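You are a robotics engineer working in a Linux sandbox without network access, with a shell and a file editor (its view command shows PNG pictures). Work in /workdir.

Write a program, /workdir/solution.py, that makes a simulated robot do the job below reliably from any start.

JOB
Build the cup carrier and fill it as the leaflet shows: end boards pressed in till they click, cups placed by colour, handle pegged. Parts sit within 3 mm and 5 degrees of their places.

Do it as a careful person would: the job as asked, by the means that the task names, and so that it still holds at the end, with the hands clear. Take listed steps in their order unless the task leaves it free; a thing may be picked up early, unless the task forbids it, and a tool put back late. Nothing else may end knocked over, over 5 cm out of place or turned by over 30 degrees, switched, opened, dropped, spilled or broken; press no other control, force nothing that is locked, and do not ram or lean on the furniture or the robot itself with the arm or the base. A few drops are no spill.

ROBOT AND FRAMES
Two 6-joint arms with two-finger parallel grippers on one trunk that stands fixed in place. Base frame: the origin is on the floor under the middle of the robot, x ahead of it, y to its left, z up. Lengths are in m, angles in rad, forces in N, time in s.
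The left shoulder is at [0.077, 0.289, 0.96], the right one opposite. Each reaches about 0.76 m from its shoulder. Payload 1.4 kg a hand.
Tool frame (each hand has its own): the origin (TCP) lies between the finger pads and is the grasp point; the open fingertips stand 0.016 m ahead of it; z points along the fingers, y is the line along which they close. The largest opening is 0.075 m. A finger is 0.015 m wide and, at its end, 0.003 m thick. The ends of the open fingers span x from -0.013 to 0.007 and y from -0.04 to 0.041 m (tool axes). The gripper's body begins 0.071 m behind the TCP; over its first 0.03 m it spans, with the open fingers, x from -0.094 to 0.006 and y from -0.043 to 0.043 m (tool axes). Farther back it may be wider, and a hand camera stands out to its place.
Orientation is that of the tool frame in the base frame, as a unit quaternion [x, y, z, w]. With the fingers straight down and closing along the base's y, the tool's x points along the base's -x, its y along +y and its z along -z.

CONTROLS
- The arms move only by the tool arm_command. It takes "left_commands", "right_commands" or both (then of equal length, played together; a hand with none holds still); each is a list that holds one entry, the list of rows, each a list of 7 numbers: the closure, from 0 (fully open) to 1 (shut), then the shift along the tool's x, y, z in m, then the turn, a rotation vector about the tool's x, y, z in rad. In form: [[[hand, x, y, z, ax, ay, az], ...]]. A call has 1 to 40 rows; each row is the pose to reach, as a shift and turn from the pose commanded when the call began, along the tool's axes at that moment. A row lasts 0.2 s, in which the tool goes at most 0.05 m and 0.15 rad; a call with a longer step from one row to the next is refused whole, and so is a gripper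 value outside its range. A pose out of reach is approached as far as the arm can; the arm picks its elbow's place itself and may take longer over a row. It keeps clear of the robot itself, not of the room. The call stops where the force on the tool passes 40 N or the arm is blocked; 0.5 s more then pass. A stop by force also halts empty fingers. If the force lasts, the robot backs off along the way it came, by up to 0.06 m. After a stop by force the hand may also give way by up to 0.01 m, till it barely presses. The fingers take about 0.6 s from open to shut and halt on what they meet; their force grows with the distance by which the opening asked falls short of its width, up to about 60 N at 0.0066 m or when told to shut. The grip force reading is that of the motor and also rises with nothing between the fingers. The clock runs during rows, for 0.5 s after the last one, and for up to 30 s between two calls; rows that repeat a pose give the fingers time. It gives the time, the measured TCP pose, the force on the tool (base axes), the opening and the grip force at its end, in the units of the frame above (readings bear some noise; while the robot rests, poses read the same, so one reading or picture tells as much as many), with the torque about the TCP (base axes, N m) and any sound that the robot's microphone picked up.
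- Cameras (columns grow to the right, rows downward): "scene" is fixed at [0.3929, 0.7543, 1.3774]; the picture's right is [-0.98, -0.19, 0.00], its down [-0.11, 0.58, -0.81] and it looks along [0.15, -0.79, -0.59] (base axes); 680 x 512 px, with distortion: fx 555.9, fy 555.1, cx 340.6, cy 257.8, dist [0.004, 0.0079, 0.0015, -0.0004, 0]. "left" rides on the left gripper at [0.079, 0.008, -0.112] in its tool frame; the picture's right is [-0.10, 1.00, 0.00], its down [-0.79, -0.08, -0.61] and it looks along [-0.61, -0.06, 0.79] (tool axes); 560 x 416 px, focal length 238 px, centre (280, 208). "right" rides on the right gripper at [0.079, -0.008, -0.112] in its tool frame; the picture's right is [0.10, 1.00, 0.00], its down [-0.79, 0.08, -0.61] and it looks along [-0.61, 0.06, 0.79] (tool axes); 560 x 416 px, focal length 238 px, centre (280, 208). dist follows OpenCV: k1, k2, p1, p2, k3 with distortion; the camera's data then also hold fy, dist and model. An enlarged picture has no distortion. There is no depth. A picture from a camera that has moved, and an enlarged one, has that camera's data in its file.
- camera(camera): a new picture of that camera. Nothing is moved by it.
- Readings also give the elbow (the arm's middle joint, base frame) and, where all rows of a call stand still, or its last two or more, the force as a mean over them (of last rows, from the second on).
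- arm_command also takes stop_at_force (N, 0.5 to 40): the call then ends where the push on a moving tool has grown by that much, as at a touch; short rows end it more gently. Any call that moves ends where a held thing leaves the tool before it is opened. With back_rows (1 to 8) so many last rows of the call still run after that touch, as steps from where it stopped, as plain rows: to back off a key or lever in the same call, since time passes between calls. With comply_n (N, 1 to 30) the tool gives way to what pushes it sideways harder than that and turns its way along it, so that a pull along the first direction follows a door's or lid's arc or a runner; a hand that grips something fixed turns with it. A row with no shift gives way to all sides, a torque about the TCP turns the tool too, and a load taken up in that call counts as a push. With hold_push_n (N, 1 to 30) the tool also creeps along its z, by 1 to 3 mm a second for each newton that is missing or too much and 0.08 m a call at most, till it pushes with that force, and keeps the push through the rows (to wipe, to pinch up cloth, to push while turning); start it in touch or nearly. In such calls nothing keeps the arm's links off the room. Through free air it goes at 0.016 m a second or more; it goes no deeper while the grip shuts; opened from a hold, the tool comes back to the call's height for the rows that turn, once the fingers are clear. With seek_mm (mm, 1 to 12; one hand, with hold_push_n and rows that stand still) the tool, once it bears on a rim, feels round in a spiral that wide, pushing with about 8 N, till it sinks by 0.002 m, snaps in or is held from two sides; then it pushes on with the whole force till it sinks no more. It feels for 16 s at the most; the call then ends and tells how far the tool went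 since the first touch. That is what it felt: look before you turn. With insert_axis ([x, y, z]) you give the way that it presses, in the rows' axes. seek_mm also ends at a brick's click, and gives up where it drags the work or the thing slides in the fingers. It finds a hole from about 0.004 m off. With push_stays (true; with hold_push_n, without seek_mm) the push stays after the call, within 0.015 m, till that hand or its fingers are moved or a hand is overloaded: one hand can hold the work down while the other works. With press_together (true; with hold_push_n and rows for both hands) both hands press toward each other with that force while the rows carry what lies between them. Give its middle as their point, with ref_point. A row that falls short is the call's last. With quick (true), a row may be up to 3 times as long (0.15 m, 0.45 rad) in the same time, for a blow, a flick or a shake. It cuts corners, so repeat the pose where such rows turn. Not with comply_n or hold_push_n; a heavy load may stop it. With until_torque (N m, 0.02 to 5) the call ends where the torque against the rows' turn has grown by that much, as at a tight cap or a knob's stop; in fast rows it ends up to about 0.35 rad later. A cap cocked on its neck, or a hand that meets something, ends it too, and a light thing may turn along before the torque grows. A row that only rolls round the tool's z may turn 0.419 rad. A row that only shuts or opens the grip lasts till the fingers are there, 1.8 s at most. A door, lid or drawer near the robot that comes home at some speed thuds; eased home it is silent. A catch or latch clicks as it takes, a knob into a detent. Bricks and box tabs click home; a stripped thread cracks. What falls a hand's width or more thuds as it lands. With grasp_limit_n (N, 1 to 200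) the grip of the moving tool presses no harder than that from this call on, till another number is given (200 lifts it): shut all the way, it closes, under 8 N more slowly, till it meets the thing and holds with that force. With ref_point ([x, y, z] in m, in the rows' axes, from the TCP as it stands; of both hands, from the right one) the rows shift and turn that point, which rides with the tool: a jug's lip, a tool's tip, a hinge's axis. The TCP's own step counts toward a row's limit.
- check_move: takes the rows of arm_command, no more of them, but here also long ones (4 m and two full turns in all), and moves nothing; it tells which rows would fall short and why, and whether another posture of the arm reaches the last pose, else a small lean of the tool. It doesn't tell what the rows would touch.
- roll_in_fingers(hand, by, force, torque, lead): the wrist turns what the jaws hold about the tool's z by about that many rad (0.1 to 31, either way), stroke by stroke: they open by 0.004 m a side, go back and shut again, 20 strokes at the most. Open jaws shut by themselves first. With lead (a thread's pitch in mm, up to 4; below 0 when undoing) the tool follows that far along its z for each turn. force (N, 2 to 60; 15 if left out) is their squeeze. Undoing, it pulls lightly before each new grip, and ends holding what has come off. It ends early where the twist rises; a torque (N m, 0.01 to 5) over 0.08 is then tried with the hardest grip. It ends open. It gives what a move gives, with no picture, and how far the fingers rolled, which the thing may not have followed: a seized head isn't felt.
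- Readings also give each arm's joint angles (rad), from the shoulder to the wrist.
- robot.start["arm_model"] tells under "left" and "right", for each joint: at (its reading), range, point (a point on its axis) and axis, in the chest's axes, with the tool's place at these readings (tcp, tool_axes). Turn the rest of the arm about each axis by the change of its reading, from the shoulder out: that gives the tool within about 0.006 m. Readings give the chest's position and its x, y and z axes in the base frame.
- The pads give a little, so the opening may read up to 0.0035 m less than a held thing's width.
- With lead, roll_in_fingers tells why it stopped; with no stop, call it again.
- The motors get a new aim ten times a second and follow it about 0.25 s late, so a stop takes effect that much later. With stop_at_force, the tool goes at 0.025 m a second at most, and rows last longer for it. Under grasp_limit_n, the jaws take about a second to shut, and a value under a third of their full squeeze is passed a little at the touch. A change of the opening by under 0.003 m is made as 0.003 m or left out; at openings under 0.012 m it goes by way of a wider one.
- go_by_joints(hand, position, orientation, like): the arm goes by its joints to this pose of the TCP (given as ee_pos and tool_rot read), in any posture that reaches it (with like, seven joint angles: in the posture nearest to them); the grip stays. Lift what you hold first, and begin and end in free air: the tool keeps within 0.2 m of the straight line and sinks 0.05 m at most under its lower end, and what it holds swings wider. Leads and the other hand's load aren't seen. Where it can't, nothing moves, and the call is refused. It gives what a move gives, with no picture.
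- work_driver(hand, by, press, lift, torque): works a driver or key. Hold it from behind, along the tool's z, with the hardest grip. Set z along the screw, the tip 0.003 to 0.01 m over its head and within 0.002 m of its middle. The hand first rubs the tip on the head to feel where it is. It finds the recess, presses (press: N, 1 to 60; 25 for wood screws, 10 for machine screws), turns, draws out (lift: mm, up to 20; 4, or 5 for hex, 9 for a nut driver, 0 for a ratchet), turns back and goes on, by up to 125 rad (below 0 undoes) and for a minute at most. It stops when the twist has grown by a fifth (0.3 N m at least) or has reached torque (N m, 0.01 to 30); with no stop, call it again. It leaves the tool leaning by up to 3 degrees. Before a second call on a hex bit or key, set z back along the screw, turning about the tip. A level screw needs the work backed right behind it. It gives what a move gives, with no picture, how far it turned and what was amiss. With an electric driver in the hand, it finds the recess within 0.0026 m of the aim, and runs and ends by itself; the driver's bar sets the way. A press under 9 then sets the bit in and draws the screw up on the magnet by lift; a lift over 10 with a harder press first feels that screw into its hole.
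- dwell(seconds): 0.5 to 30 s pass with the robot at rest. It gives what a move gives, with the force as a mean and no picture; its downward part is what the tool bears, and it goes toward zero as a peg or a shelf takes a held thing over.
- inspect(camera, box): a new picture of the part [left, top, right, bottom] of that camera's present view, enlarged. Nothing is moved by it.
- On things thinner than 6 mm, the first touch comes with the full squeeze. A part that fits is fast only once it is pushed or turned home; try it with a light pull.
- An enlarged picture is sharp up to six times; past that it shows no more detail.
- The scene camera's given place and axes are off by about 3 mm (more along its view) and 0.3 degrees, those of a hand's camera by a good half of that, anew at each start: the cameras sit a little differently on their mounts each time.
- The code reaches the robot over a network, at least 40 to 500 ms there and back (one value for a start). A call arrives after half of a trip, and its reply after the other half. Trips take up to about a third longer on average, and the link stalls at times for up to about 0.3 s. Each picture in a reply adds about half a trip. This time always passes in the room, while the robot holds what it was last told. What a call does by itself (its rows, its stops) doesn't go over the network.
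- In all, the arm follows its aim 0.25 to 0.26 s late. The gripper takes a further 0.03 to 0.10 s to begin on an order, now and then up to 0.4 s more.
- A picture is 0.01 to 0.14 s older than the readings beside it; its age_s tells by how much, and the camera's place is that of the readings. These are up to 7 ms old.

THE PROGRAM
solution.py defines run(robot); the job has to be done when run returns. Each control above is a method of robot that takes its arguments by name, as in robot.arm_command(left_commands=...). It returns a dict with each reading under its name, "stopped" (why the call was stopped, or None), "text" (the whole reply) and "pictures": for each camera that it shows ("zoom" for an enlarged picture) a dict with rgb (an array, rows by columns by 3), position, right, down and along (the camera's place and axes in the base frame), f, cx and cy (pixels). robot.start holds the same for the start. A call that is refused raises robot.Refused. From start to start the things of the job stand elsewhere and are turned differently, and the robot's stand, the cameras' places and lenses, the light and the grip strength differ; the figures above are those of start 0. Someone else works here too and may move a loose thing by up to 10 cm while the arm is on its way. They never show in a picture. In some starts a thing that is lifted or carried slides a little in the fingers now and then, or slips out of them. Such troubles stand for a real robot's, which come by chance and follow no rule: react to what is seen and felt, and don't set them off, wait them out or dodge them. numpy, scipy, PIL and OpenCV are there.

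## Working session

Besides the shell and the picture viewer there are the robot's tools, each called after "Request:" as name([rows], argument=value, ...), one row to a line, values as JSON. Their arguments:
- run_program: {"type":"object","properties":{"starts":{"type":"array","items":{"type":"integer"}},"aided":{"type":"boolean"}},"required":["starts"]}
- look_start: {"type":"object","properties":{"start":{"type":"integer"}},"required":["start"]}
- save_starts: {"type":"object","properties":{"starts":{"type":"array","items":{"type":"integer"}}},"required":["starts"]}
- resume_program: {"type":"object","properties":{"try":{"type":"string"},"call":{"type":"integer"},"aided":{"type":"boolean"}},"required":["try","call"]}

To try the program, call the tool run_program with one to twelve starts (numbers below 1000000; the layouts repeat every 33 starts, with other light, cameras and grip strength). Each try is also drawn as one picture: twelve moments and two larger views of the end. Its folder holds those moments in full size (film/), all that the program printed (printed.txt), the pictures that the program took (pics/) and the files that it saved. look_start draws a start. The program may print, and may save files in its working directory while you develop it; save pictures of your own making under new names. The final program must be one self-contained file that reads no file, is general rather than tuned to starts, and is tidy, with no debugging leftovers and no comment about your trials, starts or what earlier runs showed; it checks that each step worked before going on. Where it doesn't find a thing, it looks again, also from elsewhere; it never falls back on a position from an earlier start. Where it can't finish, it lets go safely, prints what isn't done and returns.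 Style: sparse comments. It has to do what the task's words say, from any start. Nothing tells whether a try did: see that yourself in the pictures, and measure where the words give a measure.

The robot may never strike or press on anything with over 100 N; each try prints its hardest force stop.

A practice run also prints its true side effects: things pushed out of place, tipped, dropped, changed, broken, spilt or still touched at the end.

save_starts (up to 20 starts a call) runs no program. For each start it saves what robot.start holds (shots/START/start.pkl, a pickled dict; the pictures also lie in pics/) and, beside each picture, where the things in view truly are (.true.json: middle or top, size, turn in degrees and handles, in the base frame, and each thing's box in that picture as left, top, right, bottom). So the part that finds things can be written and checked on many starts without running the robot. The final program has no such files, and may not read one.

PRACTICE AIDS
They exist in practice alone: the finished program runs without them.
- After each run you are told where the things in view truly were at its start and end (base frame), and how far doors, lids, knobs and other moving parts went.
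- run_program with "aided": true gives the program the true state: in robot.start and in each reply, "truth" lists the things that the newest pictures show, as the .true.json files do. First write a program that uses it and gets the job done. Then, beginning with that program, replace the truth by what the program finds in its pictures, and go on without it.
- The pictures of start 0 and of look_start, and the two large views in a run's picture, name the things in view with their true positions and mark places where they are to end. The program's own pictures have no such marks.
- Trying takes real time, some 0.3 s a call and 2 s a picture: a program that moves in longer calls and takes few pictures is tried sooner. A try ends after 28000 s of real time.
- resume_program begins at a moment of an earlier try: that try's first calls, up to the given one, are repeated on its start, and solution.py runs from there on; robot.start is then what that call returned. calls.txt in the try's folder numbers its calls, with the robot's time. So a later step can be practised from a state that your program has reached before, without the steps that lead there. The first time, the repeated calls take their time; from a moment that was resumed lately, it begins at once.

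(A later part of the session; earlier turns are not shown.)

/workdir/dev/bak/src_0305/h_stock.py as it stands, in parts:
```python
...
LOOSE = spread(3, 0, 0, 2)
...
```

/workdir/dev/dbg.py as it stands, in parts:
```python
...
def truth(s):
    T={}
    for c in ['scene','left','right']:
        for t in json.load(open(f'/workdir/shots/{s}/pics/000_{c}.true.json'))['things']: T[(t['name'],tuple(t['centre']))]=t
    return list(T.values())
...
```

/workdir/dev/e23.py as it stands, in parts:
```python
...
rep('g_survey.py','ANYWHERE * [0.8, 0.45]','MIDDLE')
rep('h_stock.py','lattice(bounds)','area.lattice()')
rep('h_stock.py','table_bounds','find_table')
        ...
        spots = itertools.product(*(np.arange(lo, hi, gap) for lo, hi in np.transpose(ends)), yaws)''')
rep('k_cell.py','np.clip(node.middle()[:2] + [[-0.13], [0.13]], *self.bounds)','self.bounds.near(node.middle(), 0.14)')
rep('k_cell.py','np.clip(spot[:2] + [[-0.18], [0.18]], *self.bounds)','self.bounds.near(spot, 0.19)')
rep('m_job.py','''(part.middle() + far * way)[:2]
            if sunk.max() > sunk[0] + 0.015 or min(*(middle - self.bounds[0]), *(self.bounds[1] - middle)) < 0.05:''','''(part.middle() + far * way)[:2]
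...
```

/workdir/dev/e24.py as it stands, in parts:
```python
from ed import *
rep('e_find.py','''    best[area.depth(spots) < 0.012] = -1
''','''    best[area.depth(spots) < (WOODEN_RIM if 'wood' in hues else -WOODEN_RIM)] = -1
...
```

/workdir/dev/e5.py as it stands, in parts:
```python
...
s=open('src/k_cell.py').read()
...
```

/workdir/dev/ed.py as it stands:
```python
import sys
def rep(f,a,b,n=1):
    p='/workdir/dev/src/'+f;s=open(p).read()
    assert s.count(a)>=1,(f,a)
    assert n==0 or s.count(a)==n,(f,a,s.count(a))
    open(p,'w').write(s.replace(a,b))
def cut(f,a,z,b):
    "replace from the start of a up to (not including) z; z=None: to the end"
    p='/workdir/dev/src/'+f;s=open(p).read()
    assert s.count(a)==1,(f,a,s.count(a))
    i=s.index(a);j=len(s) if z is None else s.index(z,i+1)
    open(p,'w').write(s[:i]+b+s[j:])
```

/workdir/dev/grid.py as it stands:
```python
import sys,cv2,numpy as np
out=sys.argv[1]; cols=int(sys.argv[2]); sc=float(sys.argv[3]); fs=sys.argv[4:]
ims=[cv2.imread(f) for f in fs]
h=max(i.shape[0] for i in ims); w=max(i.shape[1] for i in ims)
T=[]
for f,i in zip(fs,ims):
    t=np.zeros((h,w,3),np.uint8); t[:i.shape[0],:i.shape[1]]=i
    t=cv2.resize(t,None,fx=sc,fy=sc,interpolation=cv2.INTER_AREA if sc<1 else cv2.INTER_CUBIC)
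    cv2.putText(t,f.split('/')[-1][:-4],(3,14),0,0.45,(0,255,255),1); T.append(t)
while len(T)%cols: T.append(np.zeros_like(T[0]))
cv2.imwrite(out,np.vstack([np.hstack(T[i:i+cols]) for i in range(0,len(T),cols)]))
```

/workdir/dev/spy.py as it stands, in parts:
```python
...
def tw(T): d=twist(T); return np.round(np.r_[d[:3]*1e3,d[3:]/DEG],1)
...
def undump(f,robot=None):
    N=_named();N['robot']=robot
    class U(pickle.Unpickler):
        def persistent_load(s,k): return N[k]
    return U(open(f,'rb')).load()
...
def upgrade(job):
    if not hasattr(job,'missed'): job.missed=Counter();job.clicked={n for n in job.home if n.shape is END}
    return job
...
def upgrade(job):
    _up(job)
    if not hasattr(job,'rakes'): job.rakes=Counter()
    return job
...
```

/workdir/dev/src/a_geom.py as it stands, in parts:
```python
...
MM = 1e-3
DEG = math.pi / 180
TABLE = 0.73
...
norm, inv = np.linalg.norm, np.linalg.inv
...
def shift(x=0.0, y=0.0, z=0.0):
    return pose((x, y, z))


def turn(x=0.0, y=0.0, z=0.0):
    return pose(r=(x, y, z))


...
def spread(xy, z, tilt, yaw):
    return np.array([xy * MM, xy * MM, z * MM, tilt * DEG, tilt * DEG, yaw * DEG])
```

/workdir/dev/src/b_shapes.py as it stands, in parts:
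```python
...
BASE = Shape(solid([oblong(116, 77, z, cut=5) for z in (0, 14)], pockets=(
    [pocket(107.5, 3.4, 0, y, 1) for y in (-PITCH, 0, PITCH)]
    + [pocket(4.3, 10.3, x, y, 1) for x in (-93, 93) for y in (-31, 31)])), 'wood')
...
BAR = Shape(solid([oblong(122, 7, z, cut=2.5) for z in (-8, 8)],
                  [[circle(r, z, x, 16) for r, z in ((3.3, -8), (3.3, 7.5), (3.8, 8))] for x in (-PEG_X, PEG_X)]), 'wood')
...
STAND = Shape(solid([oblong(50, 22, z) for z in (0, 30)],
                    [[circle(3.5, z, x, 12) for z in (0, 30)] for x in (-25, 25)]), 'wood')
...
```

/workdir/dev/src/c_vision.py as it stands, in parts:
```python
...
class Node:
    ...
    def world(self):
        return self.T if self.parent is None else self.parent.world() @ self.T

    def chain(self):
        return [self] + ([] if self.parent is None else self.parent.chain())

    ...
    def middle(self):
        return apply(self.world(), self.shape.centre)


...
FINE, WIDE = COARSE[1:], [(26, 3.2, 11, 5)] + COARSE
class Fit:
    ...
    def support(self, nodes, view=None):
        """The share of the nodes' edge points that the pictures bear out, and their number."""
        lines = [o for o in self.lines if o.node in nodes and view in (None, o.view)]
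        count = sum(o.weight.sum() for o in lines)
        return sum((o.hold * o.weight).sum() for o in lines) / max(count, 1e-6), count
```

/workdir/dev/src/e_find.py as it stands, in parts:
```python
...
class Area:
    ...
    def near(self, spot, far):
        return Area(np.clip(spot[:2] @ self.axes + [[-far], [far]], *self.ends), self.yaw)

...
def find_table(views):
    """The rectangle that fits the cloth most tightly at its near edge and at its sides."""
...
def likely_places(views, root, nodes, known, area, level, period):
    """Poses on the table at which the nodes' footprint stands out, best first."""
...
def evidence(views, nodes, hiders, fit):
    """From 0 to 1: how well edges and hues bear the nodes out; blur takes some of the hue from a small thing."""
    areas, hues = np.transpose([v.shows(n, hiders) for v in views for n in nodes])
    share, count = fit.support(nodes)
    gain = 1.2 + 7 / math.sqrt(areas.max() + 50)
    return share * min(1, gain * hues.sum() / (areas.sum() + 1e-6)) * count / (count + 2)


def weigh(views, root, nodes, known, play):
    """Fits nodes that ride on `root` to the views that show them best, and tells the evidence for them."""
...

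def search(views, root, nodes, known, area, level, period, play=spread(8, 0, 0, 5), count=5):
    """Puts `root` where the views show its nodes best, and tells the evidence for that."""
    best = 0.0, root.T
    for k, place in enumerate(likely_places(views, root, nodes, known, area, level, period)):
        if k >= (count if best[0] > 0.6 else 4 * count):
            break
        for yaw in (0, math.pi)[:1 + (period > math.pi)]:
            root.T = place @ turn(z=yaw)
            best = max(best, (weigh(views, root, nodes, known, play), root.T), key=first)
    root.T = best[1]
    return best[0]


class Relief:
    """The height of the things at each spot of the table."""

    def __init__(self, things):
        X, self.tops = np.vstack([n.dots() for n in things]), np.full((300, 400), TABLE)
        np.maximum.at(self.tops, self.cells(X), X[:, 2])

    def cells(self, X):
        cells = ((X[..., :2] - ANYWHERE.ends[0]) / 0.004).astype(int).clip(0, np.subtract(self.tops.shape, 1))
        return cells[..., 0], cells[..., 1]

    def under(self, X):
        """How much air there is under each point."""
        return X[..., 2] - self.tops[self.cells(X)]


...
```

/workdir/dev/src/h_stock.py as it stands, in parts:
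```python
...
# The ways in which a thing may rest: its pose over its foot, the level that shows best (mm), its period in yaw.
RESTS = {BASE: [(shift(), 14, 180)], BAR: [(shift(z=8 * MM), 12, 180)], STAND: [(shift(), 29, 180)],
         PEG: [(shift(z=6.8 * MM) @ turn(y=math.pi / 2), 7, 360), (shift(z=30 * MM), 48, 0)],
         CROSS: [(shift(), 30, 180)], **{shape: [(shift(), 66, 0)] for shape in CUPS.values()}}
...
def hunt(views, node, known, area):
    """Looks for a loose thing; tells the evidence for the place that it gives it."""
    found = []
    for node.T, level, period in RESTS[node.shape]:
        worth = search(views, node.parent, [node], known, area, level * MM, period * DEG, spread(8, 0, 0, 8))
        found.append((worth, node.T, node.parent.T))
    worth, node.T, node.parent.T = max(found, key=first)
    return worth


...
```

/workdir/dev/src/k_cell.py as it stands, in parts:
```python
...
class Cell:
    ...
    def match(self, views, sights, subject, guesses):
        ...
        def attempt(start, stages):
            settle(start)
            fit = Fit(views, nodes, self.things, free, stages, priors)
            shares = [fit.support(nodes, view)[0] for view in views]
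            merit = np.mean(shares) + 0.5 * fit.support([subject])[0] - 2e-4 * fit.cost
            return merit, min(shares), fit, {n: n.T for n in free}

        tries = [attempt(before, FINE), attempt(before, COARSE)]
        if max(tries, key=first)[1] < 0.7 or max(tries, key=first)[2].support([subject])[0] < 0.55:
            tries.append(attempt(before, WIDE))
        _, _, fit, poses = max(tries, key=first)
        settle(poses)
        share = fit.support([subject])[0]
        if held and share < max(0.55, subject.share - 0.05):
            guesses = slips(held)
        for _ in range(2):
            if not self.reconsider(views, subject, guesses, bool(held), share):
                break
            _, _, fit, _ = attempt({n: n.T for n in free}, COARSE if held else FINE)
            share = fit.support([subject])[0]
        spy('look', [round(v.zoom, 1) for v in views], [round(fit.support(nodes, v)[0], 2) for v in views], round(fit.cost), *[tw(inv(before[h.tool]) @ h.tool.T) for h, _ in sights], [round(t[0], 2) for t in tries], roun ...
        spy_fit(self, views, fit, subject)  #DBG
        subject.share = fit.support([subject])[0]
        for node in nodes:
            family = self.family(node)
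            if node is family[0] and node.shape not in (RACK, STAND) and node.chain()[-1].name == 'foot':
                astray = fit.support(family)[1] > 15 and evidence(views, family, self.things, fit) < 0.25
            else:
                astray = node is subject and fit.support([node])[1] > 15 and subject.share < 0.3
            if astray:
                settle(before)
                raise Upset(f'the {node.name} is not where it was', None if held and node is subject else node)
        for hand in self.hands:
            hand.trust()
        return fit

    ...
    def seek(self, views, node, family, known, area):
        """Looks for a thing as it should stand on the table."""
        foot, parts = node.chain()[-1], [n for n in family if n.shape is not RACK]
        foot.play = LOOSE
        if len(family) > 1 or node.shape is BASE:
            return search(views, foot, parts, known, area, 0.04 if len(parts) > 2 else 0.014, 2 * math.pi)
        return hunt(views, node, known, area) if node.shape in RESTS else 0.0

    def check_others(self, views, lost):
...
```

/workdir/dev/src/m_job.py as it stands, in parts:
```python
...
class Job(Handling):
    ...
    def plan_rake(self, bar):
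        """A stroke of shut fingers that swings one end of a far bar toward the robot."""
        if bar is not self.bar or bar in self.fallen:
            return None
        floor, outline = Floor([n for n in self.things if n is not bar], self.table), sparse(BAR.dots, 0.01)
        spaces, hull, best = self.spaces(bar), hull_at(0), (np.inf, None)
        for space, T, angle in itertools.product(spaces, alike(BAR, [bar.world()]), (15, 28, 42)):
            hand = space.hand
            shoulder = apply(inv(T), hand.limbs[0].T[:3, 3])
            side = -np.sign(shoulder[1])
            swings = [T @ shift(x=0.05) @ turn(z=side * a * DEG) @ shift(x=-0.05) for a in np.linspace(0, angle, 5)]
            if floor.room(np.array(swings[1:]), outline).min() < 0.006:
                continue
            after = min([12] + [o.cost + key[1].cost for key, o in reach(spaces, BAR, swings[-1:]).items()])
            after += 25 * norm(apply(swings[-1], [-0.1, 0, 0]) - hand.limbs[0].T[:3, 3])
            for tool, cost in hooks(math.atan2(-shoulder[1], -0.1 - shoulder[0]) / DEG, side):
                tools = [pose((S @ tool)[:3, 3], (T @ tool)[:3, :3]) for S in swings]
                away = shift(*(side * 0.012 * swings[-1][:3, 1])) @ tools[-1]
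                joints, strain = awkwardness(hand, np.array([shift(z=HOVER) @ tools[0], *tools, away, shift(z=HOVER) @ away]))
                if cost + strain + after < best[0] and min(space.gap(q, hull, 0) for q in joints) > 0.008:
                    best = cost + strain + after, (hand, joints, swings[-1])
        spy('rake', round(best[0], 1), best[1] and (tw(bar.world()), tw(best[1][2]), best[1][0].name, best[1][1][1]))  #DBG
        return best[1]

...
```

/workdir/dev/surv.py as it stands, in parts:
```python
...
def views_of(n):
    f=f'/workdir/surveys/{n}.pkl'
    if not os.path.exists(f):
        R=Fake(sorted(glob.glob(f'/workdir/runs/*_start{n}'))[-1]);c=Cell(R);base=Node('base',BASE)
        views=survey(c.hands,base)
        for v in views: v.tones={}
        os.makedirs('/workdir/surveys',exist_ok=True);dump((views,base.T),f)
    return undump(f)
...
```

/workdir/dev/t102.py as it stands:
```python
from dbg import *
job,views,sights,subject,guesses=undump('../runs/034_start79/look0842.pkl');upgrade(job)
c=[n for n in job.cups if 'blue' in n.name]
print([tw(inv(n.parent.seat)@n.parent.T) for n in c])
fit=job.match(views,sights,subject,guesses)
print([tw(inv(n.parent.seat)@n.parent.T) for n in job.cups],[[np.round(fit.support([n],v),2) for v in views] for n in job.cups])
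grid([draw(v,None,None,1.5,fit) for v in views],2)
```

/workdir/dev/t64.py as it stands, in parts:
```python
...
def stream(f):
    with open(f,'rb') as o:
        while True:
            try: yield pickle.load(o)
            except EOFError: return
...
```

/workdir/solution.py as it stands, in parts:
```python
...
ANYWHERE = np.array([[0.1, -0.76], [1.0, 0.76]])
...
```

View /workdir/dev/v/a.png

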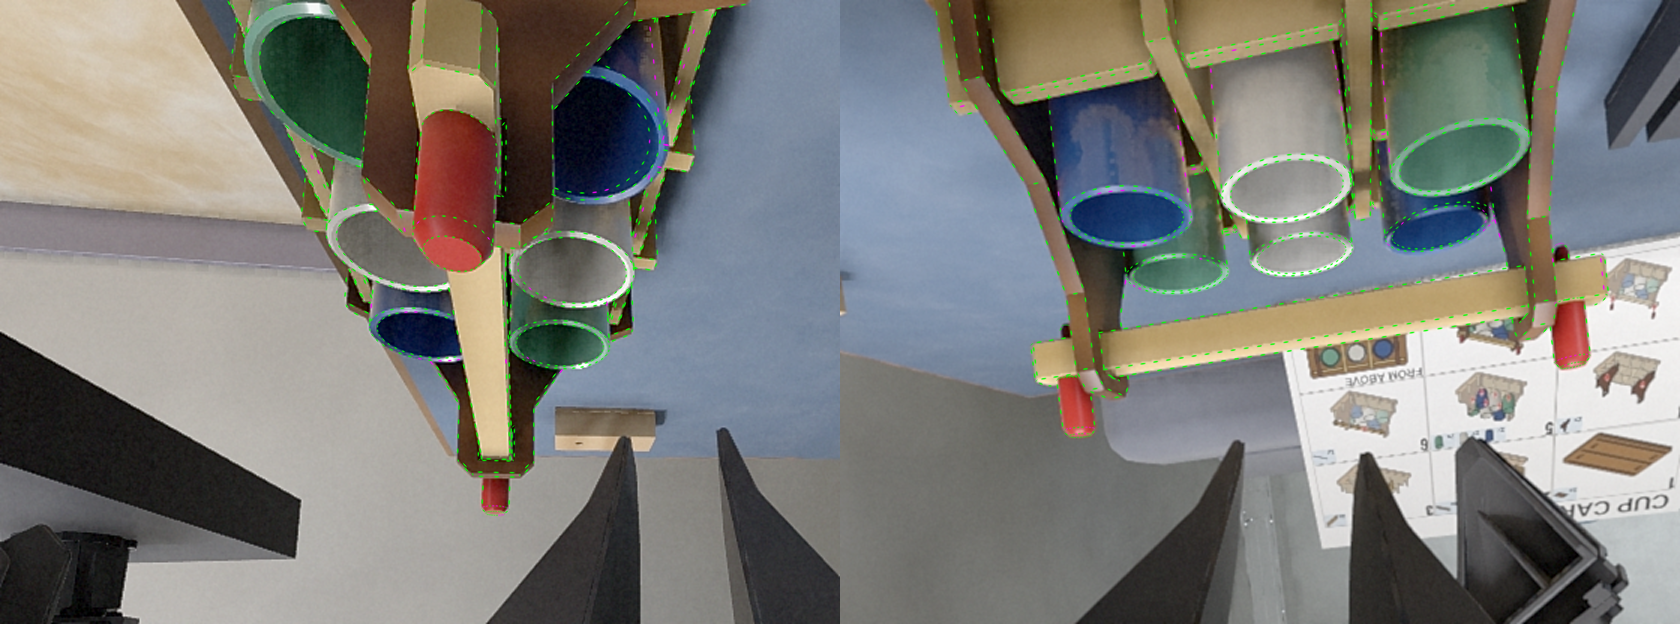

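```bash
cd /workdir/dev; cat > e25.py <<'E'
from ed import *
rep('k_cell.py','''        _, _, fit, poses = max(tries, key=first)
''','''        unmoved = {n: T for n, T in before.items() if n.seat is not None and n is not subject.parent}
        tries.append(attempt({**max(tries, key=first)[3], **unmoved}, FINE[1:]))
        _, _, fit, poses = max(tries, key=first)
''')
E
python e25.py; OMP_NUM_THREADS=1 python t102.py | cut -c1-330; grep -h "UPSET" ../runs/034_start{80,84}/log.txt; grep -n -B14 -A14 "UPSET the base" ../runs/034_start84/log.txt | cut -c1-190
```

```text
[array([-0.2,  0.6, -0.3,  0.1,  0.1, -0. ]), array([-0.4, -0.8, -0. ,  0. ,  0.1,  0. ])]
  . look [1.6, 1.7] [np.float64(0.8), np.float64(0.8)] 23 [ 1.7 -1.1  1.9  0.6 -0.  -0. ] [ 0.7 -0.6  1.  -0.5 -0.2  0. ] [np.float64(1.23), np.float64(1.23), np.float64(0.8)] 0.87 [np.float64(0.87), 0.0]
[array([ 1.7,  0.3,  0. , -0. , -0.1,  0. ]), array([-0.1,  0.4, -0.1, -0. ,  0. ,  0. ]), array([ 1.8,  3.4, -0.3,  0. ,  0. ,  0. ]), array([-0.5, -0.6, -0.3,  0. ,  0.1, -0. ]), array([ 0.3, -0.7,  0. , -0.1,  0. ,  0. ]), array([-0.5, -1.3,  0. , -0.1,  0. ,  0. ])] [[array([ 0.87, 30.46]), array([ 0.77, 61.02])], [array([ 0
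41 92s UPSET the long slat slipped out of the left hand
71 175s UPSET the long slat slid in the fingers
554 1235s UPSET the green cup slipped out of the left hand
668 1535s UPSET the white cup slipped out of the right hand
813 1888s UPSET the handle bar slipped out of the right hand
856 1987s UPSET the handle bar was missed
868 2007s UPSET the handle bar was missed
1003 2412s UPSET the handle bar does not go in
183 357s UPSET the cross slat slid in the fingers
442 899s UPSET the blue cup is not where it was
858 1758s UPSET the base is not where it was
641-835 1699s look [4.0, 4.0] [0.8, 0.83] 14 [-1.5  0.2 -1.6  0.3 -0.  -0.1] [ 0.1 -0.8  0.3 -0.1 -0.   0.1] [1.21, 1.22] 0.81 [0.79, 0.83]
642-835 1699s      seen [ 0.2  0.2  0.4 -0.2 -0.1  0. ] [-3.6 -1.1 -1. ] [0. 0. 0. 0. 0. 0.]
643-835 1699s SITS peg 0.0005088916429333832
644-835 1699s checkpoint
645-835 1699s PLAN peg right False 12.9 [-12.   -2.    0.5  69.3  69.3  69.3] 0.007980042810474266 0.01894405101301717 [ 0.9557  0.7019  1.8541  0.5965  1.5685 -1.6518]
646-836 1703s travel right [0, 1, 0]
647-838 1712s look [2.1] [0.83] 1 [ 1.3  1.   0.7  0.2  0.1 -0.1] [1.25, 1.25] 0.85 [0.85]
648-840 1714s look [4.0] [0.87] 0 [ 0.6 -0.3 -0.1  0.1 -0.  -0. ] [1.31, 1.3] 0.87 [0.87]
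649-843 1719s at [ 0.6 -0.2 -0.1  0.1  0.3 -0.1]
650-844 1721s shut 0.0479 [ 0.4 -0.1 -0.1  0.1  0.3 -0.2]
651-845 1724s travel left [0, 1, 0]
652-846 1730s travel right [1, 2, 1]
653-851 1746s look [4.0] [0.8] 1 [0. 0. 0. 0. 0. 0.] [1.19, 1.2] 0.8 [0.8]
654-858 1758s look [4.0] [0.86] 1 [ 0.3 -0.7 -0.4  0.1  0.   0. ] [1.29, 1.29] 0.86 [0.86]
655:858 1758s UPSET the base is not where it was
656-858 1758s checkpoint
657-859 1758s again base 1 0.33 [0.424  0.0512 0.737 ]
658-859 1758s travel left [0, 1, 0]
659-861 1767s again base 2 0.6 [0.4352 0.0309 0.737 ]
660-861 1767s PLAN peg left True 5.5 [-10.8   0.   22.8   0.  112.    0. ] 0.020941942984078032 0.008936778492037877 [ 0.1571  0.0534  2.5885 -0.5115  0.6509 -0.5094]
661-861 1767s travel right [1, 2, 0]
662-864 1784s travel left [0, 2, 2]
663-867 1791s look [1.8] [0.78] 9 [-0.2  0.6  2.  -0.   0.5 -0.1] [1.15, 1.2] 0.85 [0.85]
664-869 1793s look [4.0] [0.88] 0 [-0.4 -0.1  0.7 -0.   0.1  0. ] [1.32, 1.32] 0.88 [0.88]
665-870 1796s at [ 0.6 -0.9  0.3  0.2  0.2  0.2]
666-871 1798s shut 0.0126 [ 0.4 -1.1  0.7  0.2  0.2  0.2]
667-872 1801s travel left [1, 2, 2]
668-875 1813s watch 1.5 992 [ 0.164   0.1245 -0.1419]
669-875 1813s travel right [0, 1, 0]
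```

```bash
cd /workdir/dev; cat t64.py | head -20; cat > t103.py <<'E'
from t64 import *
for d in stream('../runs/034_start84/truth.pkl'):
    if 830<d['n']<880:
        b=[t for tr in d['truth'] for t in tr if t['name']=='carrier base']
        print(d['n'],b and (b[0]['centre'],b[0]['yaw']),tw(d['est'][0][1]))
E
python t103.py; cat > t102.py <<'E'
from dbg import *
job,views,sights,subject,guesses=undump('../runs/034_start79/look0842.pkl');upgrade(job)
import dbg
F=Fit
class G(F):
    def __init__(s,*a,**k):
        super().__init__(*a,**k);print(s.cost,s.support([subject]),s.support([job.cups[2]]),tw(inv(job.cups[2].parent.seat)@job.cups[2].parent.T))
dbg.Fit=G
fit=job.match(views,sights,subject,guesses)
E
python t102.py; python grid.py v/a.png 3 1 ../runs/034_start84/look08{58,59,61}.jpg
```

```text
from dbg import *
def stream(f):
    with open(f,'rb') as o:
        while True:
            try: yield pickle.load(o)
            except EOFError: return
if __name__=='__main__':
  for m in stream('../runs/023_start2/moves.pkl'):
    if 178<=m['n']<=185 or 221<=m['n']<=228: print(m['n'],m['q0'].round(2),m['goal'].round(2),((m['q']-m['goal'])*1e3).round(),m['force'],m['pace'])
835 ([0.441, 0.018, 0.737], -65.0) [439.   25.8 730.    0.   -0.  115.5]
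838 ([0.441, 0.018, 0.737], -65.0) [439.   25.8 730.    0.   -0.  115.5]
840 ([0.441, 0.018, 0.737], -65.0) [439.   25.8 730.    0.   -0.  115.5]
851 ([0.441, 0.018, 0.737], -65.0) [439.   25.8 730.    0.   -0.  115.5]
858 ([0.441, 0.018, 0.737], -65.0) [437.9  25.3 730.    0.   -0.  116.1]
867 ([0.441, 0.018, 0.737], -65.0) [435.4  28.4 730.    0.    0.  115.9]
869 ([0.441, 0.018, 0.737], -65.0) [435.6  28.5 730.    0.    0.  115.9]
878 ([0.441, 0.018, 0.737], -65.0) [436.5  28.1 730.    0.    0.  115.8]
22.721415684918462 (np.float64(0.8655082221469168), np.float64(2.971601970302264)) (np.float64(0.645048894485344), np.float64(80.11331800766183)) [ 1.8  3.4 -0.3  0.   0.   0. ]
21.959098301265364 (np.float64(0.851577348725183), np.float64(0.9856722872252068)) (np.float64(0.6805457720193807), np.float64(80.71167241328905)) [ 0.1  0.9 -0.2  0.   0.   0. ]
20.881435923371107 (0.0, 0) (np.float64(0.6755895652365917), np.float64(81.55343698278253)) [ 0.1  1.  -0.2  0.   0.   0. ]
  . look [1.6, 1.7] [np.float64(0.8), np.float64(0.8)] 23 [ 1.7 -1.1  1.9  0.6 -0.  -0. ] [ 0.7 -0.6  1.  -0.5 -0.2  0. ] [np.float64(1.23), np.float64(1.23), np.float64(0.8)] 0.87 [np.float64(0.87), 0.0]
```

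View /workdir/dev/v/a.png

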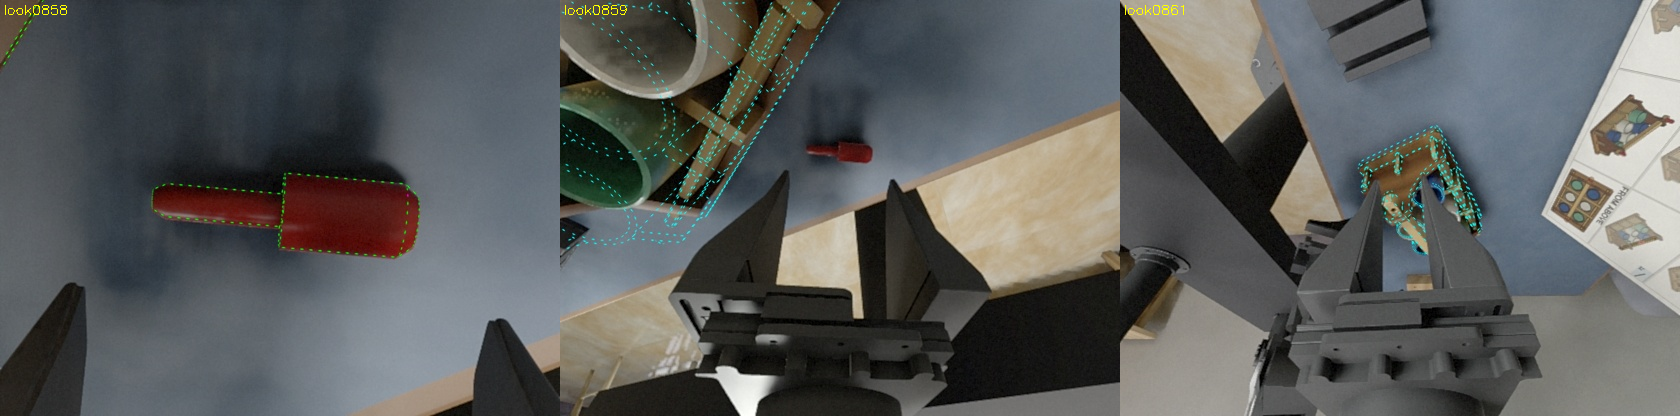

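```bash
cd /workdir/dev; cat > e26.py <<'E'
from ed import *
rep('k_cell.py','''            merit = np.mean(shares) + 0.5 * fit.support([subject])[0] - 2e-4 * fit.cost
''','''            own, count = fit.support([subject])
            merit = np.mean(shares) + 0.5 * (own * count + 5 * np.mean(shares)) / (count + 5) - 2e-4 * fit.cost
''')
rep('k_cell.py','''                astray = fit.support(family)[1] > 15 and evidence(views, family, self.things, fit) < 0.25
''','''                plain = fit.support(family)[1] > (15 if subject in family else 35)
                astray = plain and evidence(views, family, self.things, fit) < 0.25
''')
rep('k_cell.py','''        if len(family) > 1 or node.shape is BASE:
            return search(views, foot, parts, known, area, 0.04 if len(parts) > 2 else 0.014, 2 * math.pi)
''','''        if len(family) > 1 or node.shape is BASE:
            level = 0.04 if len(parts) > 2 else 0.014
            return search(views, foot, parts, known, area, level, 2 * math.pi, seen=node in self.things)
''')
cut('e_find.py','def search(','class Relief','''def search(views, root, nodes, known, area, level, period, play=spread(8, 0, 0, 5), count=5, seen=False):
    """Puts `root` where the views show its nodes best, and tells the evidence for that.

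    What has been `seen` before may still be where it was, and has not been turned right round."""
    best, was = (0.0, root.T), root.T
    for k, place in enumerate(itertools.chain([was] * seen, likely_places(views, root, nodes, known, area, level, period))):
        if k >= (count if best[0] > 0.6 else 4 * count):
            break
        for yaw in (0, math.pi)[:1 + (period > math.pi)]:
            root.T = place @ turn(z=yaw)
            if not seen or root.T[:, 0] @ was[:, 0] > 0:
                best = max(best, (weigh(views, root, nodes, known, play), root.T), key=first)
    root.T = best[1]
    return best[0]


''')
E
python e26.py; python t102.py | tail -1; awk '$1>=800 && $1<=1060' ../runs/034_start80/log.txt | grep -v "again \[\|travel\|checkpoint\|nudge" | cut -c1-165 | head -120
```

```text
  . look [1.6, 1.7] [np.float64(0.8), np.float64(0.8)] 23 [ 1.7 -1.1  1.9  0.6 -0.  -0. ] [ 0.7 -0.6  1.  -0.5 -0.2  0. ] [np.float64(1.21), np.float64(1.21), np.float64(1.2)] 0.87 [np.float64(0.87), 0.0]
802 1861s look [1.5, 1.5] [0.78, 0.75] 20 [ 1.1  0.7 -0.2 -0.   0.2 -0.1] [-2.9 -1.5 -0.2  0.1 -0.3  0.4] [1.05, 1.19] 0.86 [0.85, 0.86]
802 1861s review [('long slat', 0.5), ('long slat', 0.3), ('long slat', 0.6), ('cross slat', 0.1), ('cross slat', 0.2), ('end board', 1.0), ('end board', 0.4), ('gre
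802 1861s PLAN handle bar right False 8.5 [-10.1   0.   10.7   0.  138.    0. ] 0.022499998213040273 0.022500000000000187 [ 0.5318  0.5743  2.3248 -0.5032  1.6564  0
805 1870s look [1.0] [0.88] 1 [ 1.2  0.2  2.2 -0.  -0.1  0. ] [1.32, 1.32] 0.88 [0.88]
807 1873s look [2.0] [0.89] 1 [-1.1  0.1  1.1 -0.  -0.2  0. ] [1.33, 1.33] 0.89 [0.89]
810 1879s at [-0.5 -0.5 -0.2  0.2  0.1 -0.3]
811 1881s shut 0.0128 [-0.6 -0.3 -0.1  0.2  0.1 -0.2]
813 1888s    reply right stopped in row 7 (right hand): the held thing left the tool; the commanded pose is now the measured one
813 1888s UPSET the handle bar slipped out of the right hand
817 1894s again handle bar 1 0.55 [ 0.5997 -0.2483  0.738 ]
820 1901s again handle bar 2 0.69 [ 0.6006 -0.2476  0.738 ]
820 1901s PLAN handle bar right False 7.8 [ -7.4   0.   11.6   0.  150.    0. ] 0.022500000056010383 0.022500000000000075 [ 0.5158  0.6088  2.0926 -0.0866  1.6178  0
823 1910s look [1.0] [0.59] 0 [ 0.  -0.  -0.   0.1  0.  -0.1] [0.88, 0.86, 0.88] 0.59 [0.59]
825 1912s look [1.7] [0.67] 10 [ 3.6  0.5  6.9  0.1 -0.2 -0. ] [1.01, 1.0, 1.0] 0.67 [0.67]
828 1918s at [ 0.5  0.7  0.3 -0.4  0.2  0.3]
829 1920s shut 0.0149 [-0.3 -0.8 -0.2 -0.   0.1  0.2]
834 1935s look [1.5] [0.76] 5 [-1.1 -1.  -2.3  0.1  0.1  0. ] [1.16, 1.16] 0.81 [0.81]
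841 1948s look [1.9] [0.75] 25 [ 2.2  1.6  9.4 -0.4 -0.5  0.4] [1.11, 0.99] 0.74 [0.74]
841 1948s PLAN handle bar left True 5.9 [-108.8    0.    10.5  180.    -0.     0. ] 0.02250000284994036 0.005105813469897241 [ 0.7712  0.6008  1.4738  1.0852  1.5483
847 1970s look [1.0] [0.66] 1 [-1.  -1.  -1.6  0.  -0.  -0. ] [0.98, 0.99, 0.98] 0.66 [0.66]
849 1972s look [1.9] [0.84] 68 [-4.9  0.6 18.8  0.1 -0.5  0. ] [1.04, 1.25] 0.84 [0.84]
852 1978s at [-1.6  0.4  0.3  0.1  0.1  0.1]
853 1981s shut 0.0 [-1.4  0.3  0.4  0.1  0.1 -0. ]
856 1987s UPSET the handle bar was missed
856 1987s PLAN handle bar left True 6.4 [-108.8    0.    10.5  180.    -0.     0. ] 0.02250000562353638 0.005267891207853315 [ 0.7611  0.5811  1.438   1.1375  1.5567
859 1990s look [1.1] [0.69] 2 [-0.3 -0.2  3.1  0.1 -0.  -0. ] [1.03, 1.03, 0.96] 0.68 [0.68]
861 1993s look [1.9] [0.85] 12 [ 0.  -0.8  7.3  0.1 -0.1  0.1] [1.27, 1.27] 0.85 [0.85]
864 1999s at [-0.5  1.6 -3.5 -0.5  0.2  0.1]
865 2001s shut 0.0 [-0.5  1.5 -3.4 -0.5  0.2  0.1]
868 2007s UPSET the handle bar was missed
872 2021s again handle bar 1 0.61 [ 0.4223 -0.1098  0.738 ]
874 2028s again handle bar 2 0.65 [ 0.4282 -0.1     0.738 ]
876 2036s again handle bar 3 0.63 [ 0.4285 -0.0975  0.738 ]
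876 2036s fallen [54.6 53.6 53.5 53.2 53.1 53.  53.  52.9 52.8 52.7]
876 2036s combed 0.78 [430.1 -98.2 736.2 -78.9 -14.   16.1]
879 2048s again handle bar 4 0.61 [ 0.4309 -0.0964  0.738 ]
882 2057s again handle bar 5 0.65 [ 0.4332 -0.0977  0.738 ]
882 2057s fallen [92.1 91.7 91.6 91.5 91.2 91.1 90.9 90.7 90.6 90.6]
882 2057s combed 0.84 [432.  -97.5 739.1 -96.1 -16.9  14.8]
882 2057s SALVAGE handle bar 4.8756788861250175 ('right', array([ -0. , -11. ,   0. ,   0. , 127.3, 127.3]), 0.00651167574674449, 3.1613931718393036)
885 2096s look [1.7] [0.79] 9 [ 1.8 -1.3  2.5  0.2  0.2 -0. ] [1.14, 1.23] 0.88 [0.88]
890 2108s again handle bar 1 0.51 [ 0.4265 -0.1244  0.738 ]
892 2115s again handle bar 2 0.55 [ 0.4371 -0.121   0.738 ]
895 2127s again handle bar 3 0.58 [ 0.4384 -0.1207  0.738 ]
895 2127s fallen [95.9 94.7 94.4 93.8 93.4 93.1 92.8 92.6 91.8 91.3]
895 2127s combed 0.76 [ 439.8 -120.9  737.    89.1   14.7   14.7]
898 2141s again handle bar 4 0.55 [ 0.4394 -0.1194  0.738 ]
901 2149s again handle bar 5 0.6 [ 0.44   -0.1191  0.738 ]
901 2149s fallen [133.5 132.7 132.3 131.8 131.5 131.3 131.  130.8 130.4 129.9]
901 2149s combed 0.78 [ 441.3 -119.7  737.    89.1   14.7   14.7]
901 2149s SALVAGE handle bar 4.792290228659948 ('right', array([ -0., -11.,   0., -90.,  -0.,  -0.]), 0.006507390975993887, 3.078004514374234)
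904 2169s look [1.3] [0.83] 5 [-0.6 -0.4  2.2  0.   0.2 -0.1] [1.25, 1.25] 0.85 [0.85]
906 2172s look [1.4] [0.8] 4 [-0.9  1.6  1.8 -0.1  0.1 -0.1] [1.24, 1.24] 0.87 [0.87]
910 2180s at [-0.7  0.9 -0.   0.  -0.1  0. ]
911 2182s shut 0.0153 [-0.7  0.6  0.1  0.2 -0.1  0.1]
912 2184s handover 10.2 [-108.8    0.    10.5  180.    -0.     0. ] [ 1.3715  0.5373  2.0191 -0.3082  2.6026 -1.5038] [-0.0938  0.1559  2.3632  0.8724  0.9147  1.704
920 2216s look [2.3, 1.3] [0.83, 0.79] 17 [-1.  -0.8  3.   0.1  0.3  0.2] [ 0.3  1.5 -0.4 -0.1  0.3 -0.7] [1.16, 1.25] 0.88 [0.89, 0.84]
923 2222s look [2.0, 1.3] [0.82, 0.79] 9 [-0.5 -0.2  0.9 -0.   0.2  0.1] [-0.8  0.5  0.2  0.1  0.2 -0.3] [1.24, 1.24] 0.88 [0.89, 0.84]
926 2229s at [-1.8  0.3 -0.5  0.2  0.1 -0.1]
927 2231s shut 0.0131 [-1.8  1.   1.1 -0.2  0.  -0.2]
934 2254s PLAN handle bar left True 4.2 [-108.8    0.    10.5  180.    -0.     0. ] None 0.005915581058115933 [ 0.7582  0.5877  1.4815  1.0879  1.5405 -1.5924]
938 2274s look [1.8] [0.87] 5 [ 0.  0.  0.  0. -0.  0.] [1.31, 1.31] 0.87 [0.87]
938 2274s      seen [-241.4    2.1  -12.     0.2    4.7    0.1] [0.  0.7 0.1] [ 0.3  0.4  3.4 -0.  -4.5 -0. ]
940 2281s look [1.8] [0.88] 6 [ 0.  0.  0. -0.  0.  0.] [1.32, 1.31] 0.88 [0.88]
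940 2281s      seen [-226.3    2.8   -5.4    0.9    0.7   -0.3] [-0.7  2.8 -0.3] [ 0.3  0.3  3.8 -0.  -4.8  0. ]
942 2286s      in [-208.     0.    -5.8    0.4    0.2   -0.2] [-0.3 -2.2  0.5]
943 2286s look [1.8] [0.88] 5 [ 0. -0.  0. -0.  0. -0.] [1.32, 1.32] 0.88 [0.88]
943 2286s      seen [-207.9   -0.    -5.     0.4   -0.2   -0.2] [-0.3 -2.2  0.5] [ 0.4  0.3  3.6 -0.  -4.4  0.1]
945 2290s look [1.8] [0.89] 5 [ 0.  0.  0. -0. -0.  0.] [1.33, 1.33] 0.89 [0.89]
945 2290s      seen [-186.3    0.    -3.8    0.5   -0.5   -0.5] [ 1.  -3.4 -0.8] [ 0.3  0.3  3.8 -0.  -4.1  0.1]
948 2297s      in [-169.9   -0.6   -1.6    0.1    0.4    0. ] [ 0.8 -1.8  0.3]
949 2297s look [1.8] [0.88] 5 [ 0.  0.  0. -0. -0. -0.] [1.31, 1.31] 0.88 [0.88]
949 2297s      seen [-170.    -0.6   -1.9    0.1    0.4    0.1] [ 0.8 -1.8  0.3] [ 0.1  0.4  4.1 -0.  -4.2  0.1]
951 2306s look [1.8] [0.8] 6 [-0.5 -0.3 -0.7  0.  -0.1 -0. ] [1.23, 1.23] 0.86 [0.86]
951 2306s      seen [-43.1   0.9  -0.8   0.3  -0.6   0.6] [ 0.2 -2.2 -1.7] [ 0.1  0.5  3.8 -0.  -2.7 -0.1]
954 2313s      in [-32.1  -0.7  -3.7   0.2   1.3  -0.5] [-2.3 -4.   0.3]
955 2316s      shaken [-23.8   0.   -3.4   0.    1.4  -0.2] [-1.7 -3.6 -0.8]
956 2316s look [1.8] [0.83] 11 [-3.8  0.4 -0.7  0.  -0.3  0. ] [0.95, 0.97, 1.26] 0.87 [0.87]
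956 2316s      seen [-32.8  -0.6  -1.6   0.1   1.   -0.4] [-1.7 -3.6 -0.8] [ 0.3  0.5  3.3 -0.  -2.  -0.2]
958 2319s look [1.8] [0.84] 5 [ 1.1 -0.3  0.6  0.1  0.  -0. ] [1.27, 1.27] 0.86 [0.86]
958 2319s      seen [-33.6   0.7  -1.7  -0.3   1.    0.6] [ 1.   0.8 -3.4] [ 0.1  0.5  3.4 -0.  -2.  -0.2]
961 2326s      in [-30.7  -1.5  -2.4   0.2   0.9  -0.5] [-1.8 -3.9  0.2]
962 2329s      shaken [-22.9  -0.   -1.9   0.    0.9   0.2] [-1.  -1.3 -2.7]
963 2329s look [1.8] [0.83] 11 [-4.   0.4 -0.4  0.  -0.2  0.1] [0.92, 0.97, 1.26] 0.86 [0.86]
963 2329s      seen [-32.5  -0.7  -1.7   0.1   1.1  -0.9] [-1.  -1.3 -2.7] [ 0.3  0.5  3.1 -0.  -2.1 -0.1]
965 2332s look [1.8] [0.83] 5 [ 1.  -0.3  0.4 -0.   0.1 -0. ] [1.21, 1.26] 0.87 [0.87]
965 2332s      seen [-36.1   0.3  -1.3   0.    0.6   0.4] [-1.   1.4 -2.4] [ 0.2  0.5  3.4 -0.  -2.4 -0.1]
967 2337s      in [-30.8  -1.1  -1.4  -0.1   0.5  -0.4] [-0.7 -5.1 -1.5]
968 2341s      shaken [-24.6   0.2  -1.6   0.    0.6  -0.3] [-2.2 -2.5 -2.6]
969 2341s look [1.8] [0.83] 9 [-3.2  0.6 -0.9 -0.1 -0.1  0.1] [0.97, 0.99, 1.26] 0.87 [0.87]
969 2341s      seen [-32.6  -1.   -1.5  -0.    0.9  -1.1] [-2.2 -2.5 -2.6] [ 0.1  0.5  3.5 -0.  -2.6 -0.1]
971 2343s look [1.8] [0.83] 5 [ 0.9 -0.1  0.5  0.   0.1 -0. ] [1.26, 1.27] 0.87 [0.87]
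971 2343s      seen [-33.    0.2  -0.3  -0.2   0.3   0.1] [ 0.9  1.1 -3.3] [ 0.1  0.5  3.7 -0.  -2.5 -0. ]
973 2348s      in [-30.9  -0.9  -0.9   0.1   0.2  -0.3] [-1.1 -2.6  1.1]
974 2352s      shaken [-29.4  -0.4  -3.3   0.4   1.5  -0.4] [-0.7 -3.4 -1.3]
975 2352s look [1.8] [0.82] 6 [-1.3  0.1 -0.   0.  -0.1  0. ] [1.18, 1.26] 0.87 [0.87]
975 2352s      seen [-32.5  -0.1  -1.6   0.4   0.7  -0.3] [-0.7 -3.4 -1.3] [ 0.1  0.5  3.4 -0.1 -1.7 -0.2]
977 2354s look [1.8] [0.83] 5 [ 0.6 -0.1 -0.2 -0.1  0.1 -0. ] [1.26, 1.26] 0.87 [0.87]
977 2354s      seen [-37.4   0.2  -1.    0.1   0.8   0.2] [ 1.7  0.1 -1.6] [ 0.   0.5  3.7 -0.  -2.6  0. ]
980 2361s      in [-31.7  -0.8  -1.3   0.1   0.6  -0.4] [-0.5 -5.1  0.5]
981 2364s      shaken [-25.8  -0.5  -1.6  -0.1   1.   -0.6] [-3.3  0.2 -3.3]
982 2364s look [1.8] [0.83] 8 [-2.8  0.4 -0.1 -0.  -0.1  0. ] [0.98, 1.0, 1.26] 0.87 [0.87]
982 2364s      seen [-32.2  -1.1  -1.8  -0.1   1.4  -0.9] [-3.3  0.2 -3.3] [ 0.5  0.5  3.1 -0.  -2.9 -0.1]
984 2367s look [1.8] [0.82] 6 [ 1.  -0.3  0.   0.   0.1 -0. ] [1.21, 1.25] 0.86 [0.86]
984 2367s      seen [-34.2  -0.1  -0.3   0.1   0.2  -0.3] [-1.2  1.5 -1.5] [ 0.5  0.5  3.4 -0.  -3.4 -0. ]
986 2372s      in [-30.2  -0.6  -0.8   0.1   0.3  -0.2] [-2.5 -2.5  0.6]
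987 2376s      shaken [-28.9  -0.6  -4.3  -0.1   1.6  -0.1] [-2.1 -2.  -0.9]
988 2376s look [1.8] [0.83] 5 [-1.5  0.2  0.1  0.  -0.1  0. ] [1.15, 1.26] 0.86 [0.86]
988 2376s      seen [-32.6  -0.2  -2.   -0.1   0.4  -0.1] [-2.1 -2.  -0.9] [ 0.2  0.5  3.3 -0.  -2.1 -0.4]
990 2378s look [1.8] [0.83] 5 [ 1.3 -0.3  0.1  0.   0.1 -0. ] [1.16, 1.26] 0.86 [0.86]
990 2378s      seen [-33.1   0.5   1.2  -0.   -0.8   0.4] [-0.4  1.8 -2.5] [ 0.3  0.4  3.1 -0.1 -1.6 -0.2]
993 2385s      in [-30.   -0.   -0.9   0.1   0.7  -0.3] [-1.6 -3.3 -0.9]
994 2389s      shaken [-23.6   0.8  -0.4  -0.1   0.9  -0.1] [-1.8 -0.5 -2.1]
995 2389s look [1.8] [0.82] 10 [-3.5  0.2 -0.   0.  -0.2  0. ] [0.97, 0.99, 1.25] 0.87 [0.87]
995 2389s      seen [-32.1   0.1  -2.5  -0.    2.1  -0.2] [-1.8 -0.5 -2.1] [ 0.6  0.5  2.9 -0.  -2.7 -0.1]
997 2392s look [1.8] [0.83] 5 [ 1.  -0.3  0.1  0.   0.1 -0. ] [1.26, 1.26] 0.86 [0.86]
997 2392s      seen [-34.8   0.6   0.5  -0.   -0.4   0.5] [-1.4  1.7 -1.7] [ 0.1  0.5  3.3 -0.1 -2.1 -0.1]
999 2397s      in [-30.5  -1.   -1.1   0.1   0.5  -0.2] [-1.5 -2.3  0.7]
1000 2400s      shaken [-29.2   0.1  -3.4  -0.1   1.9  -0.2] [-0.7 -4.5  0. ]
1001 2400s look [1.8] [0.83] 4 [-1.4  0.1  0.2  0.1 -0.1  0. ] [1.13, 1.25] 0.86 [0.86]
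```

```bash
cd /workdir/dev; cat > e27.py <<'E'
from ed import *
rep('h_stock.py','''RESTS = {BASE: [(shift(), 14, 180)], BAR: [(shift(z=8 * MM), 12, 180)], STAND: [(shift(), 29, 180)],
''','''RESTS = {BASE: [(shift(), 14, 180)], STAND: [(shift(), 29, 180)],
         BAR: [(shift(z=8 * MM), 12, 180), (shift(z=7 * MM) @ turn(x=math.pi / 2), 11, 180)],
''')
rep('h_stock.py','''        found.append((worth, node.T, node.parent.T))
''','''        found.append((worth - 0.03 * (node.shape is BAR) * len(found), node.T, node.parent.T))
''')
rep('m_job.py','''        if bar is not self.bar or bar in self.fallen:
''','''        if bar is not self.bar or bar.world()[2, 2] < 0.999 or bar.middle()[2] > TABLE + 0.01:
''')
E
python e27.py; cat > t104.py <<'E'
from surv import *
def both(views,bar,known,area):
    out=[]
    for bar.T,level,period in RESTS[BAR]: out.append(round(search(views,bar.parent,[bar],known,area,level*MM,period*DEG,spread(8,0,0,8)),2))
    return out
for n in (817,820,872,874,876,890,892):
    views,family,known=undump(f'../runs/034_start80/find{n:04d}.pkl');bar=family[0];bar.parent.play=LOOSE
    print(n,both(views,bar,known,ANYWHERE.near(bar.middle(),.1)))
for n in (79,80,81,82,83,84,85,86,87,66,73,78):
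    views,T=views_of(n);job,_=undump(sorted(glob.glob(f'../runs/034_start{n}/ck*.pkl'))[0]);bar=job.bar
    print(n,both(views,bar,[k for k in job.things if k is not bar],find_table(views)))
E
OMP_NUM_THREADS=1 python t104.py;  awk '$1>=1001 && $1<=1075' ../runs/034_start80/log.txt | grep -v "again \[\|look\|checkpoint\|nudge" | cut -c1-165 | head -40
```

```text
817 [np.float64(0.55), np.float64(0.77)]
820 [np.float64(0.69), np.float64(0.83)]
872 [np.float64(0.6), np.float64(0.7)]
874 [np.float64(0.65), np.float64(0.69)]
876 [np.float64(0.63), np.float64(0.73)]
890 [np.float64(0.52), np.float64(0.82)]
892 [np.float64(0.55), np.float64(0.78)]
79 [np.float64(0.87), np.float64(0.86)]
80 [np.float64(0.86), np.float64(0.85)]
81 [np.float64(0.86), np.float64(0.86)]
82 [np.float64(0.86), np.float64(0.84)]
83 [np.float64(0.87), np.float64(0.86)]
84 [np.float64(0.85), np.float64(0.84)]
85 [np.float64(0.87), np.float64(0.86)]
86 [np.float64(0.87), np.float64(0.85)]
87 [np.float64(0.87), np.float64(0.85)]
66 [np.float64(0.87), np.float64(0.85)]
73 [np.float64(0.83), np.float64(0.81)]
78 [np.float64(0.88), np.float64(0.86)]
1001 2400s      seen [-32.1  -0.1  -1.6  -0.    1.3  -0.3] [-0.7 -4.5  0. ] [ 0.5  0.4  2.5 -0.  -1.3 -0.1]
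1003 2412s UPSET the handle bar does not go in
1003 2412s PLAN handle bar left True 4.1 [-108.8    0.    10.5  180.    -0.     0. ] None 0.005705207034914186 [ 0.6777  0.602   1.4733  1.0784  1.5558 -1.6562]
1003 2412s travel left [0, 1, 0]
1005 2414s      seen [-233.6   -0.4   -1.1   -0.8    2.6   -0.2] [ 0.3  1.9 -1.1] [ 0.   0.4  3.9 -0.  -4.2  0.1]
1007 2420s      seen [-225.4    1.2    2.    -0.2    0.8   -0.3] [-1.3  3.3 -1.1] [ 0.2  0.3  3.9 -0.  -4.8  0.2]
1008 2423s      in [-214.8   -0.1   -1.4   -0.5    0.5   -0.1] [-1.1 -3.5  0.5]
1009 2427s      shaken [-212.8   -0.7   -0.7   -0.4    1.     0.1] [-3.4 -0.1 -1. ]
1010 2427s      seen [-212.8   -0.4    1.3   -0.4   -0.     0.3] [-3.4 -0.1 -1. ] [ 0.   0.3  3.8 -0.  -3.8  0. ]
1012 2430s      seen [-223.2    0.2    2.3    0.2    0.3    0.1] [-0.3  4.1 -1.4] [ 0.3  0.2  3.5 -0.  -4.1  0.1]
1015 2436s      in [-214.4    1.5   -1.     0.    -0.    -0. ] [-1.3 -3.7  0.9]
1016 2440s      shaken [-212.7    1.6   -5.7   -0.     1.    -0.1] [-2.6 -2.5 -0.7]
1017 2440s      seen [-212.5    1.7   -1.8   -0.    -0.9   -0.1] [-2.6 -2.5 -0.7] [ 0.1  0.3  3.1 -0.  -2.2  0. ]
1019 2442s      seen [-222.3    2.3   -0.2    0.2   -0.1    0.2] [-0.6  1.9  0.6] [ 0.2  0.3  3.  -0.  -2.4  0. ]
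1021 2447s      in [-214.    -0.1   -1.3   -0.6    0.4   -0.4] [-1.7 -3.4  0.5]
1022 2450s      shaken [-212.5   -0.5   -3.    -0.5    1.4   -0. ] [-0.9 -1.6  0.3]
1023 2450s      seen [-212.6   -0.3    0.    -0.5   -0.3    0.1] [-0.9 -1.6  0.3] [-0.2  0.3  3.1 -0.  -0.7 -0.1]
1025 2453s      seen [-223.7    1.     1.4   -0.1    0.    -0. ] [-0.4  2.9 -0.6] [ 0.   0.3  2.7 -0.  -0.8 -0. ]
1027 2458s      in [-210.2   -1.1   -3.5    0.2    0.1   -0.3] [-0.2 -2.6 -0.4]
1028 2461s      shaken [-197.3    1.1   -1.2    0.4   -1.4    0.2] [-1.3  1.1 -0.9]
1029 2461s      seen [-197.9    0.4   -3.9    0.3   -0.6   -0.1] [-1.3  1.1 -0.9] [-0.5  0.4  3.8 -0.  -1.7  0.2]
1029 2461s watch 5.2 1880 [-0.0428  0.3586 -0.0805]
1029 2461s travel right [0, 1, 0]
1033 2472s      seen [-189.9    4.    -0.8    0.4   -0.1   -1.3] [ 0.4 -2.2 -0.6] [-0.4  0.5  3.7  0.1 -1.7  0.1]
1035 2478s      in [-167.6    0.4   -1.4    0.2   -0.2    0. ] [ 0.8 -2.9 -0.3]
1037 2478s      seen [-166.5    2.1   -1.4    0.3   -0.5    0.2] [ 0.8 -2.9 -0.3] [-0.8  0.5  4.1  0.1 -1.5 -0. ]
1037 2478s watch 3.6 2295 [ 0.0581  0.4812 -0.0782]
1040 2488s      seen [-40.5   0.6  -0.5   0.7  -0.1   1.5] [ 0.  -0.5 -0.3] [ 0.8  0.5  1.8  0.4 -1.4 -0.1]
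1042 2495s      in [-20.3  -0.5  -0.5   0.1  -0.2   0. ] [ 1.1 -2.6  0.8]
1044 2495s      seen [-20.4  -1.   -0.6   0.3  -0.2   0. ] [ 1.1 -2.6  0.8] [ 0.9  0.4  1.3  0.4 -1.3  0.1]
1051 2505s      seen [ 0.9 -1.   0.3 -0.2  0.2 -0.2] [ 1.  -1.2 -1.7] [ 1.2  0.3  0.7  0.4 -1.4  0.2]
1056 2513s      seen [ 0.4 -0.3 -0.8  1.   0.   0.1] [-0.6  1.3 -0.2] [0. 0. 0. 0. 0. 0.]
1056 2513s SITS handle bar 0.0011508027190008478
1056 2513s PLAN peg right True 4.6 [-10.    0.   24.7   0.  122.    0. ] 0.020599146764971543 0.009732028745204877 [ 0.7981  0.3352  2.108  -0.3298  1.5362  0.0448]
1057 2520s travel right [0, 1, 0]
1063 2538s at [ 1.7 -1.6 -1.   0.3  0.6 -0.2]
1064 2541s shut 0.0126 [ 0.6 -1.  -0.5  0.3  0.2  0.3]
1065 2544s travel left [1, 2, 0]
1067 2554s travel right [2, 2, 0]
1070 2569s watch 1.4 972 [ 0.0798 -0.1898 -0.1419]
```

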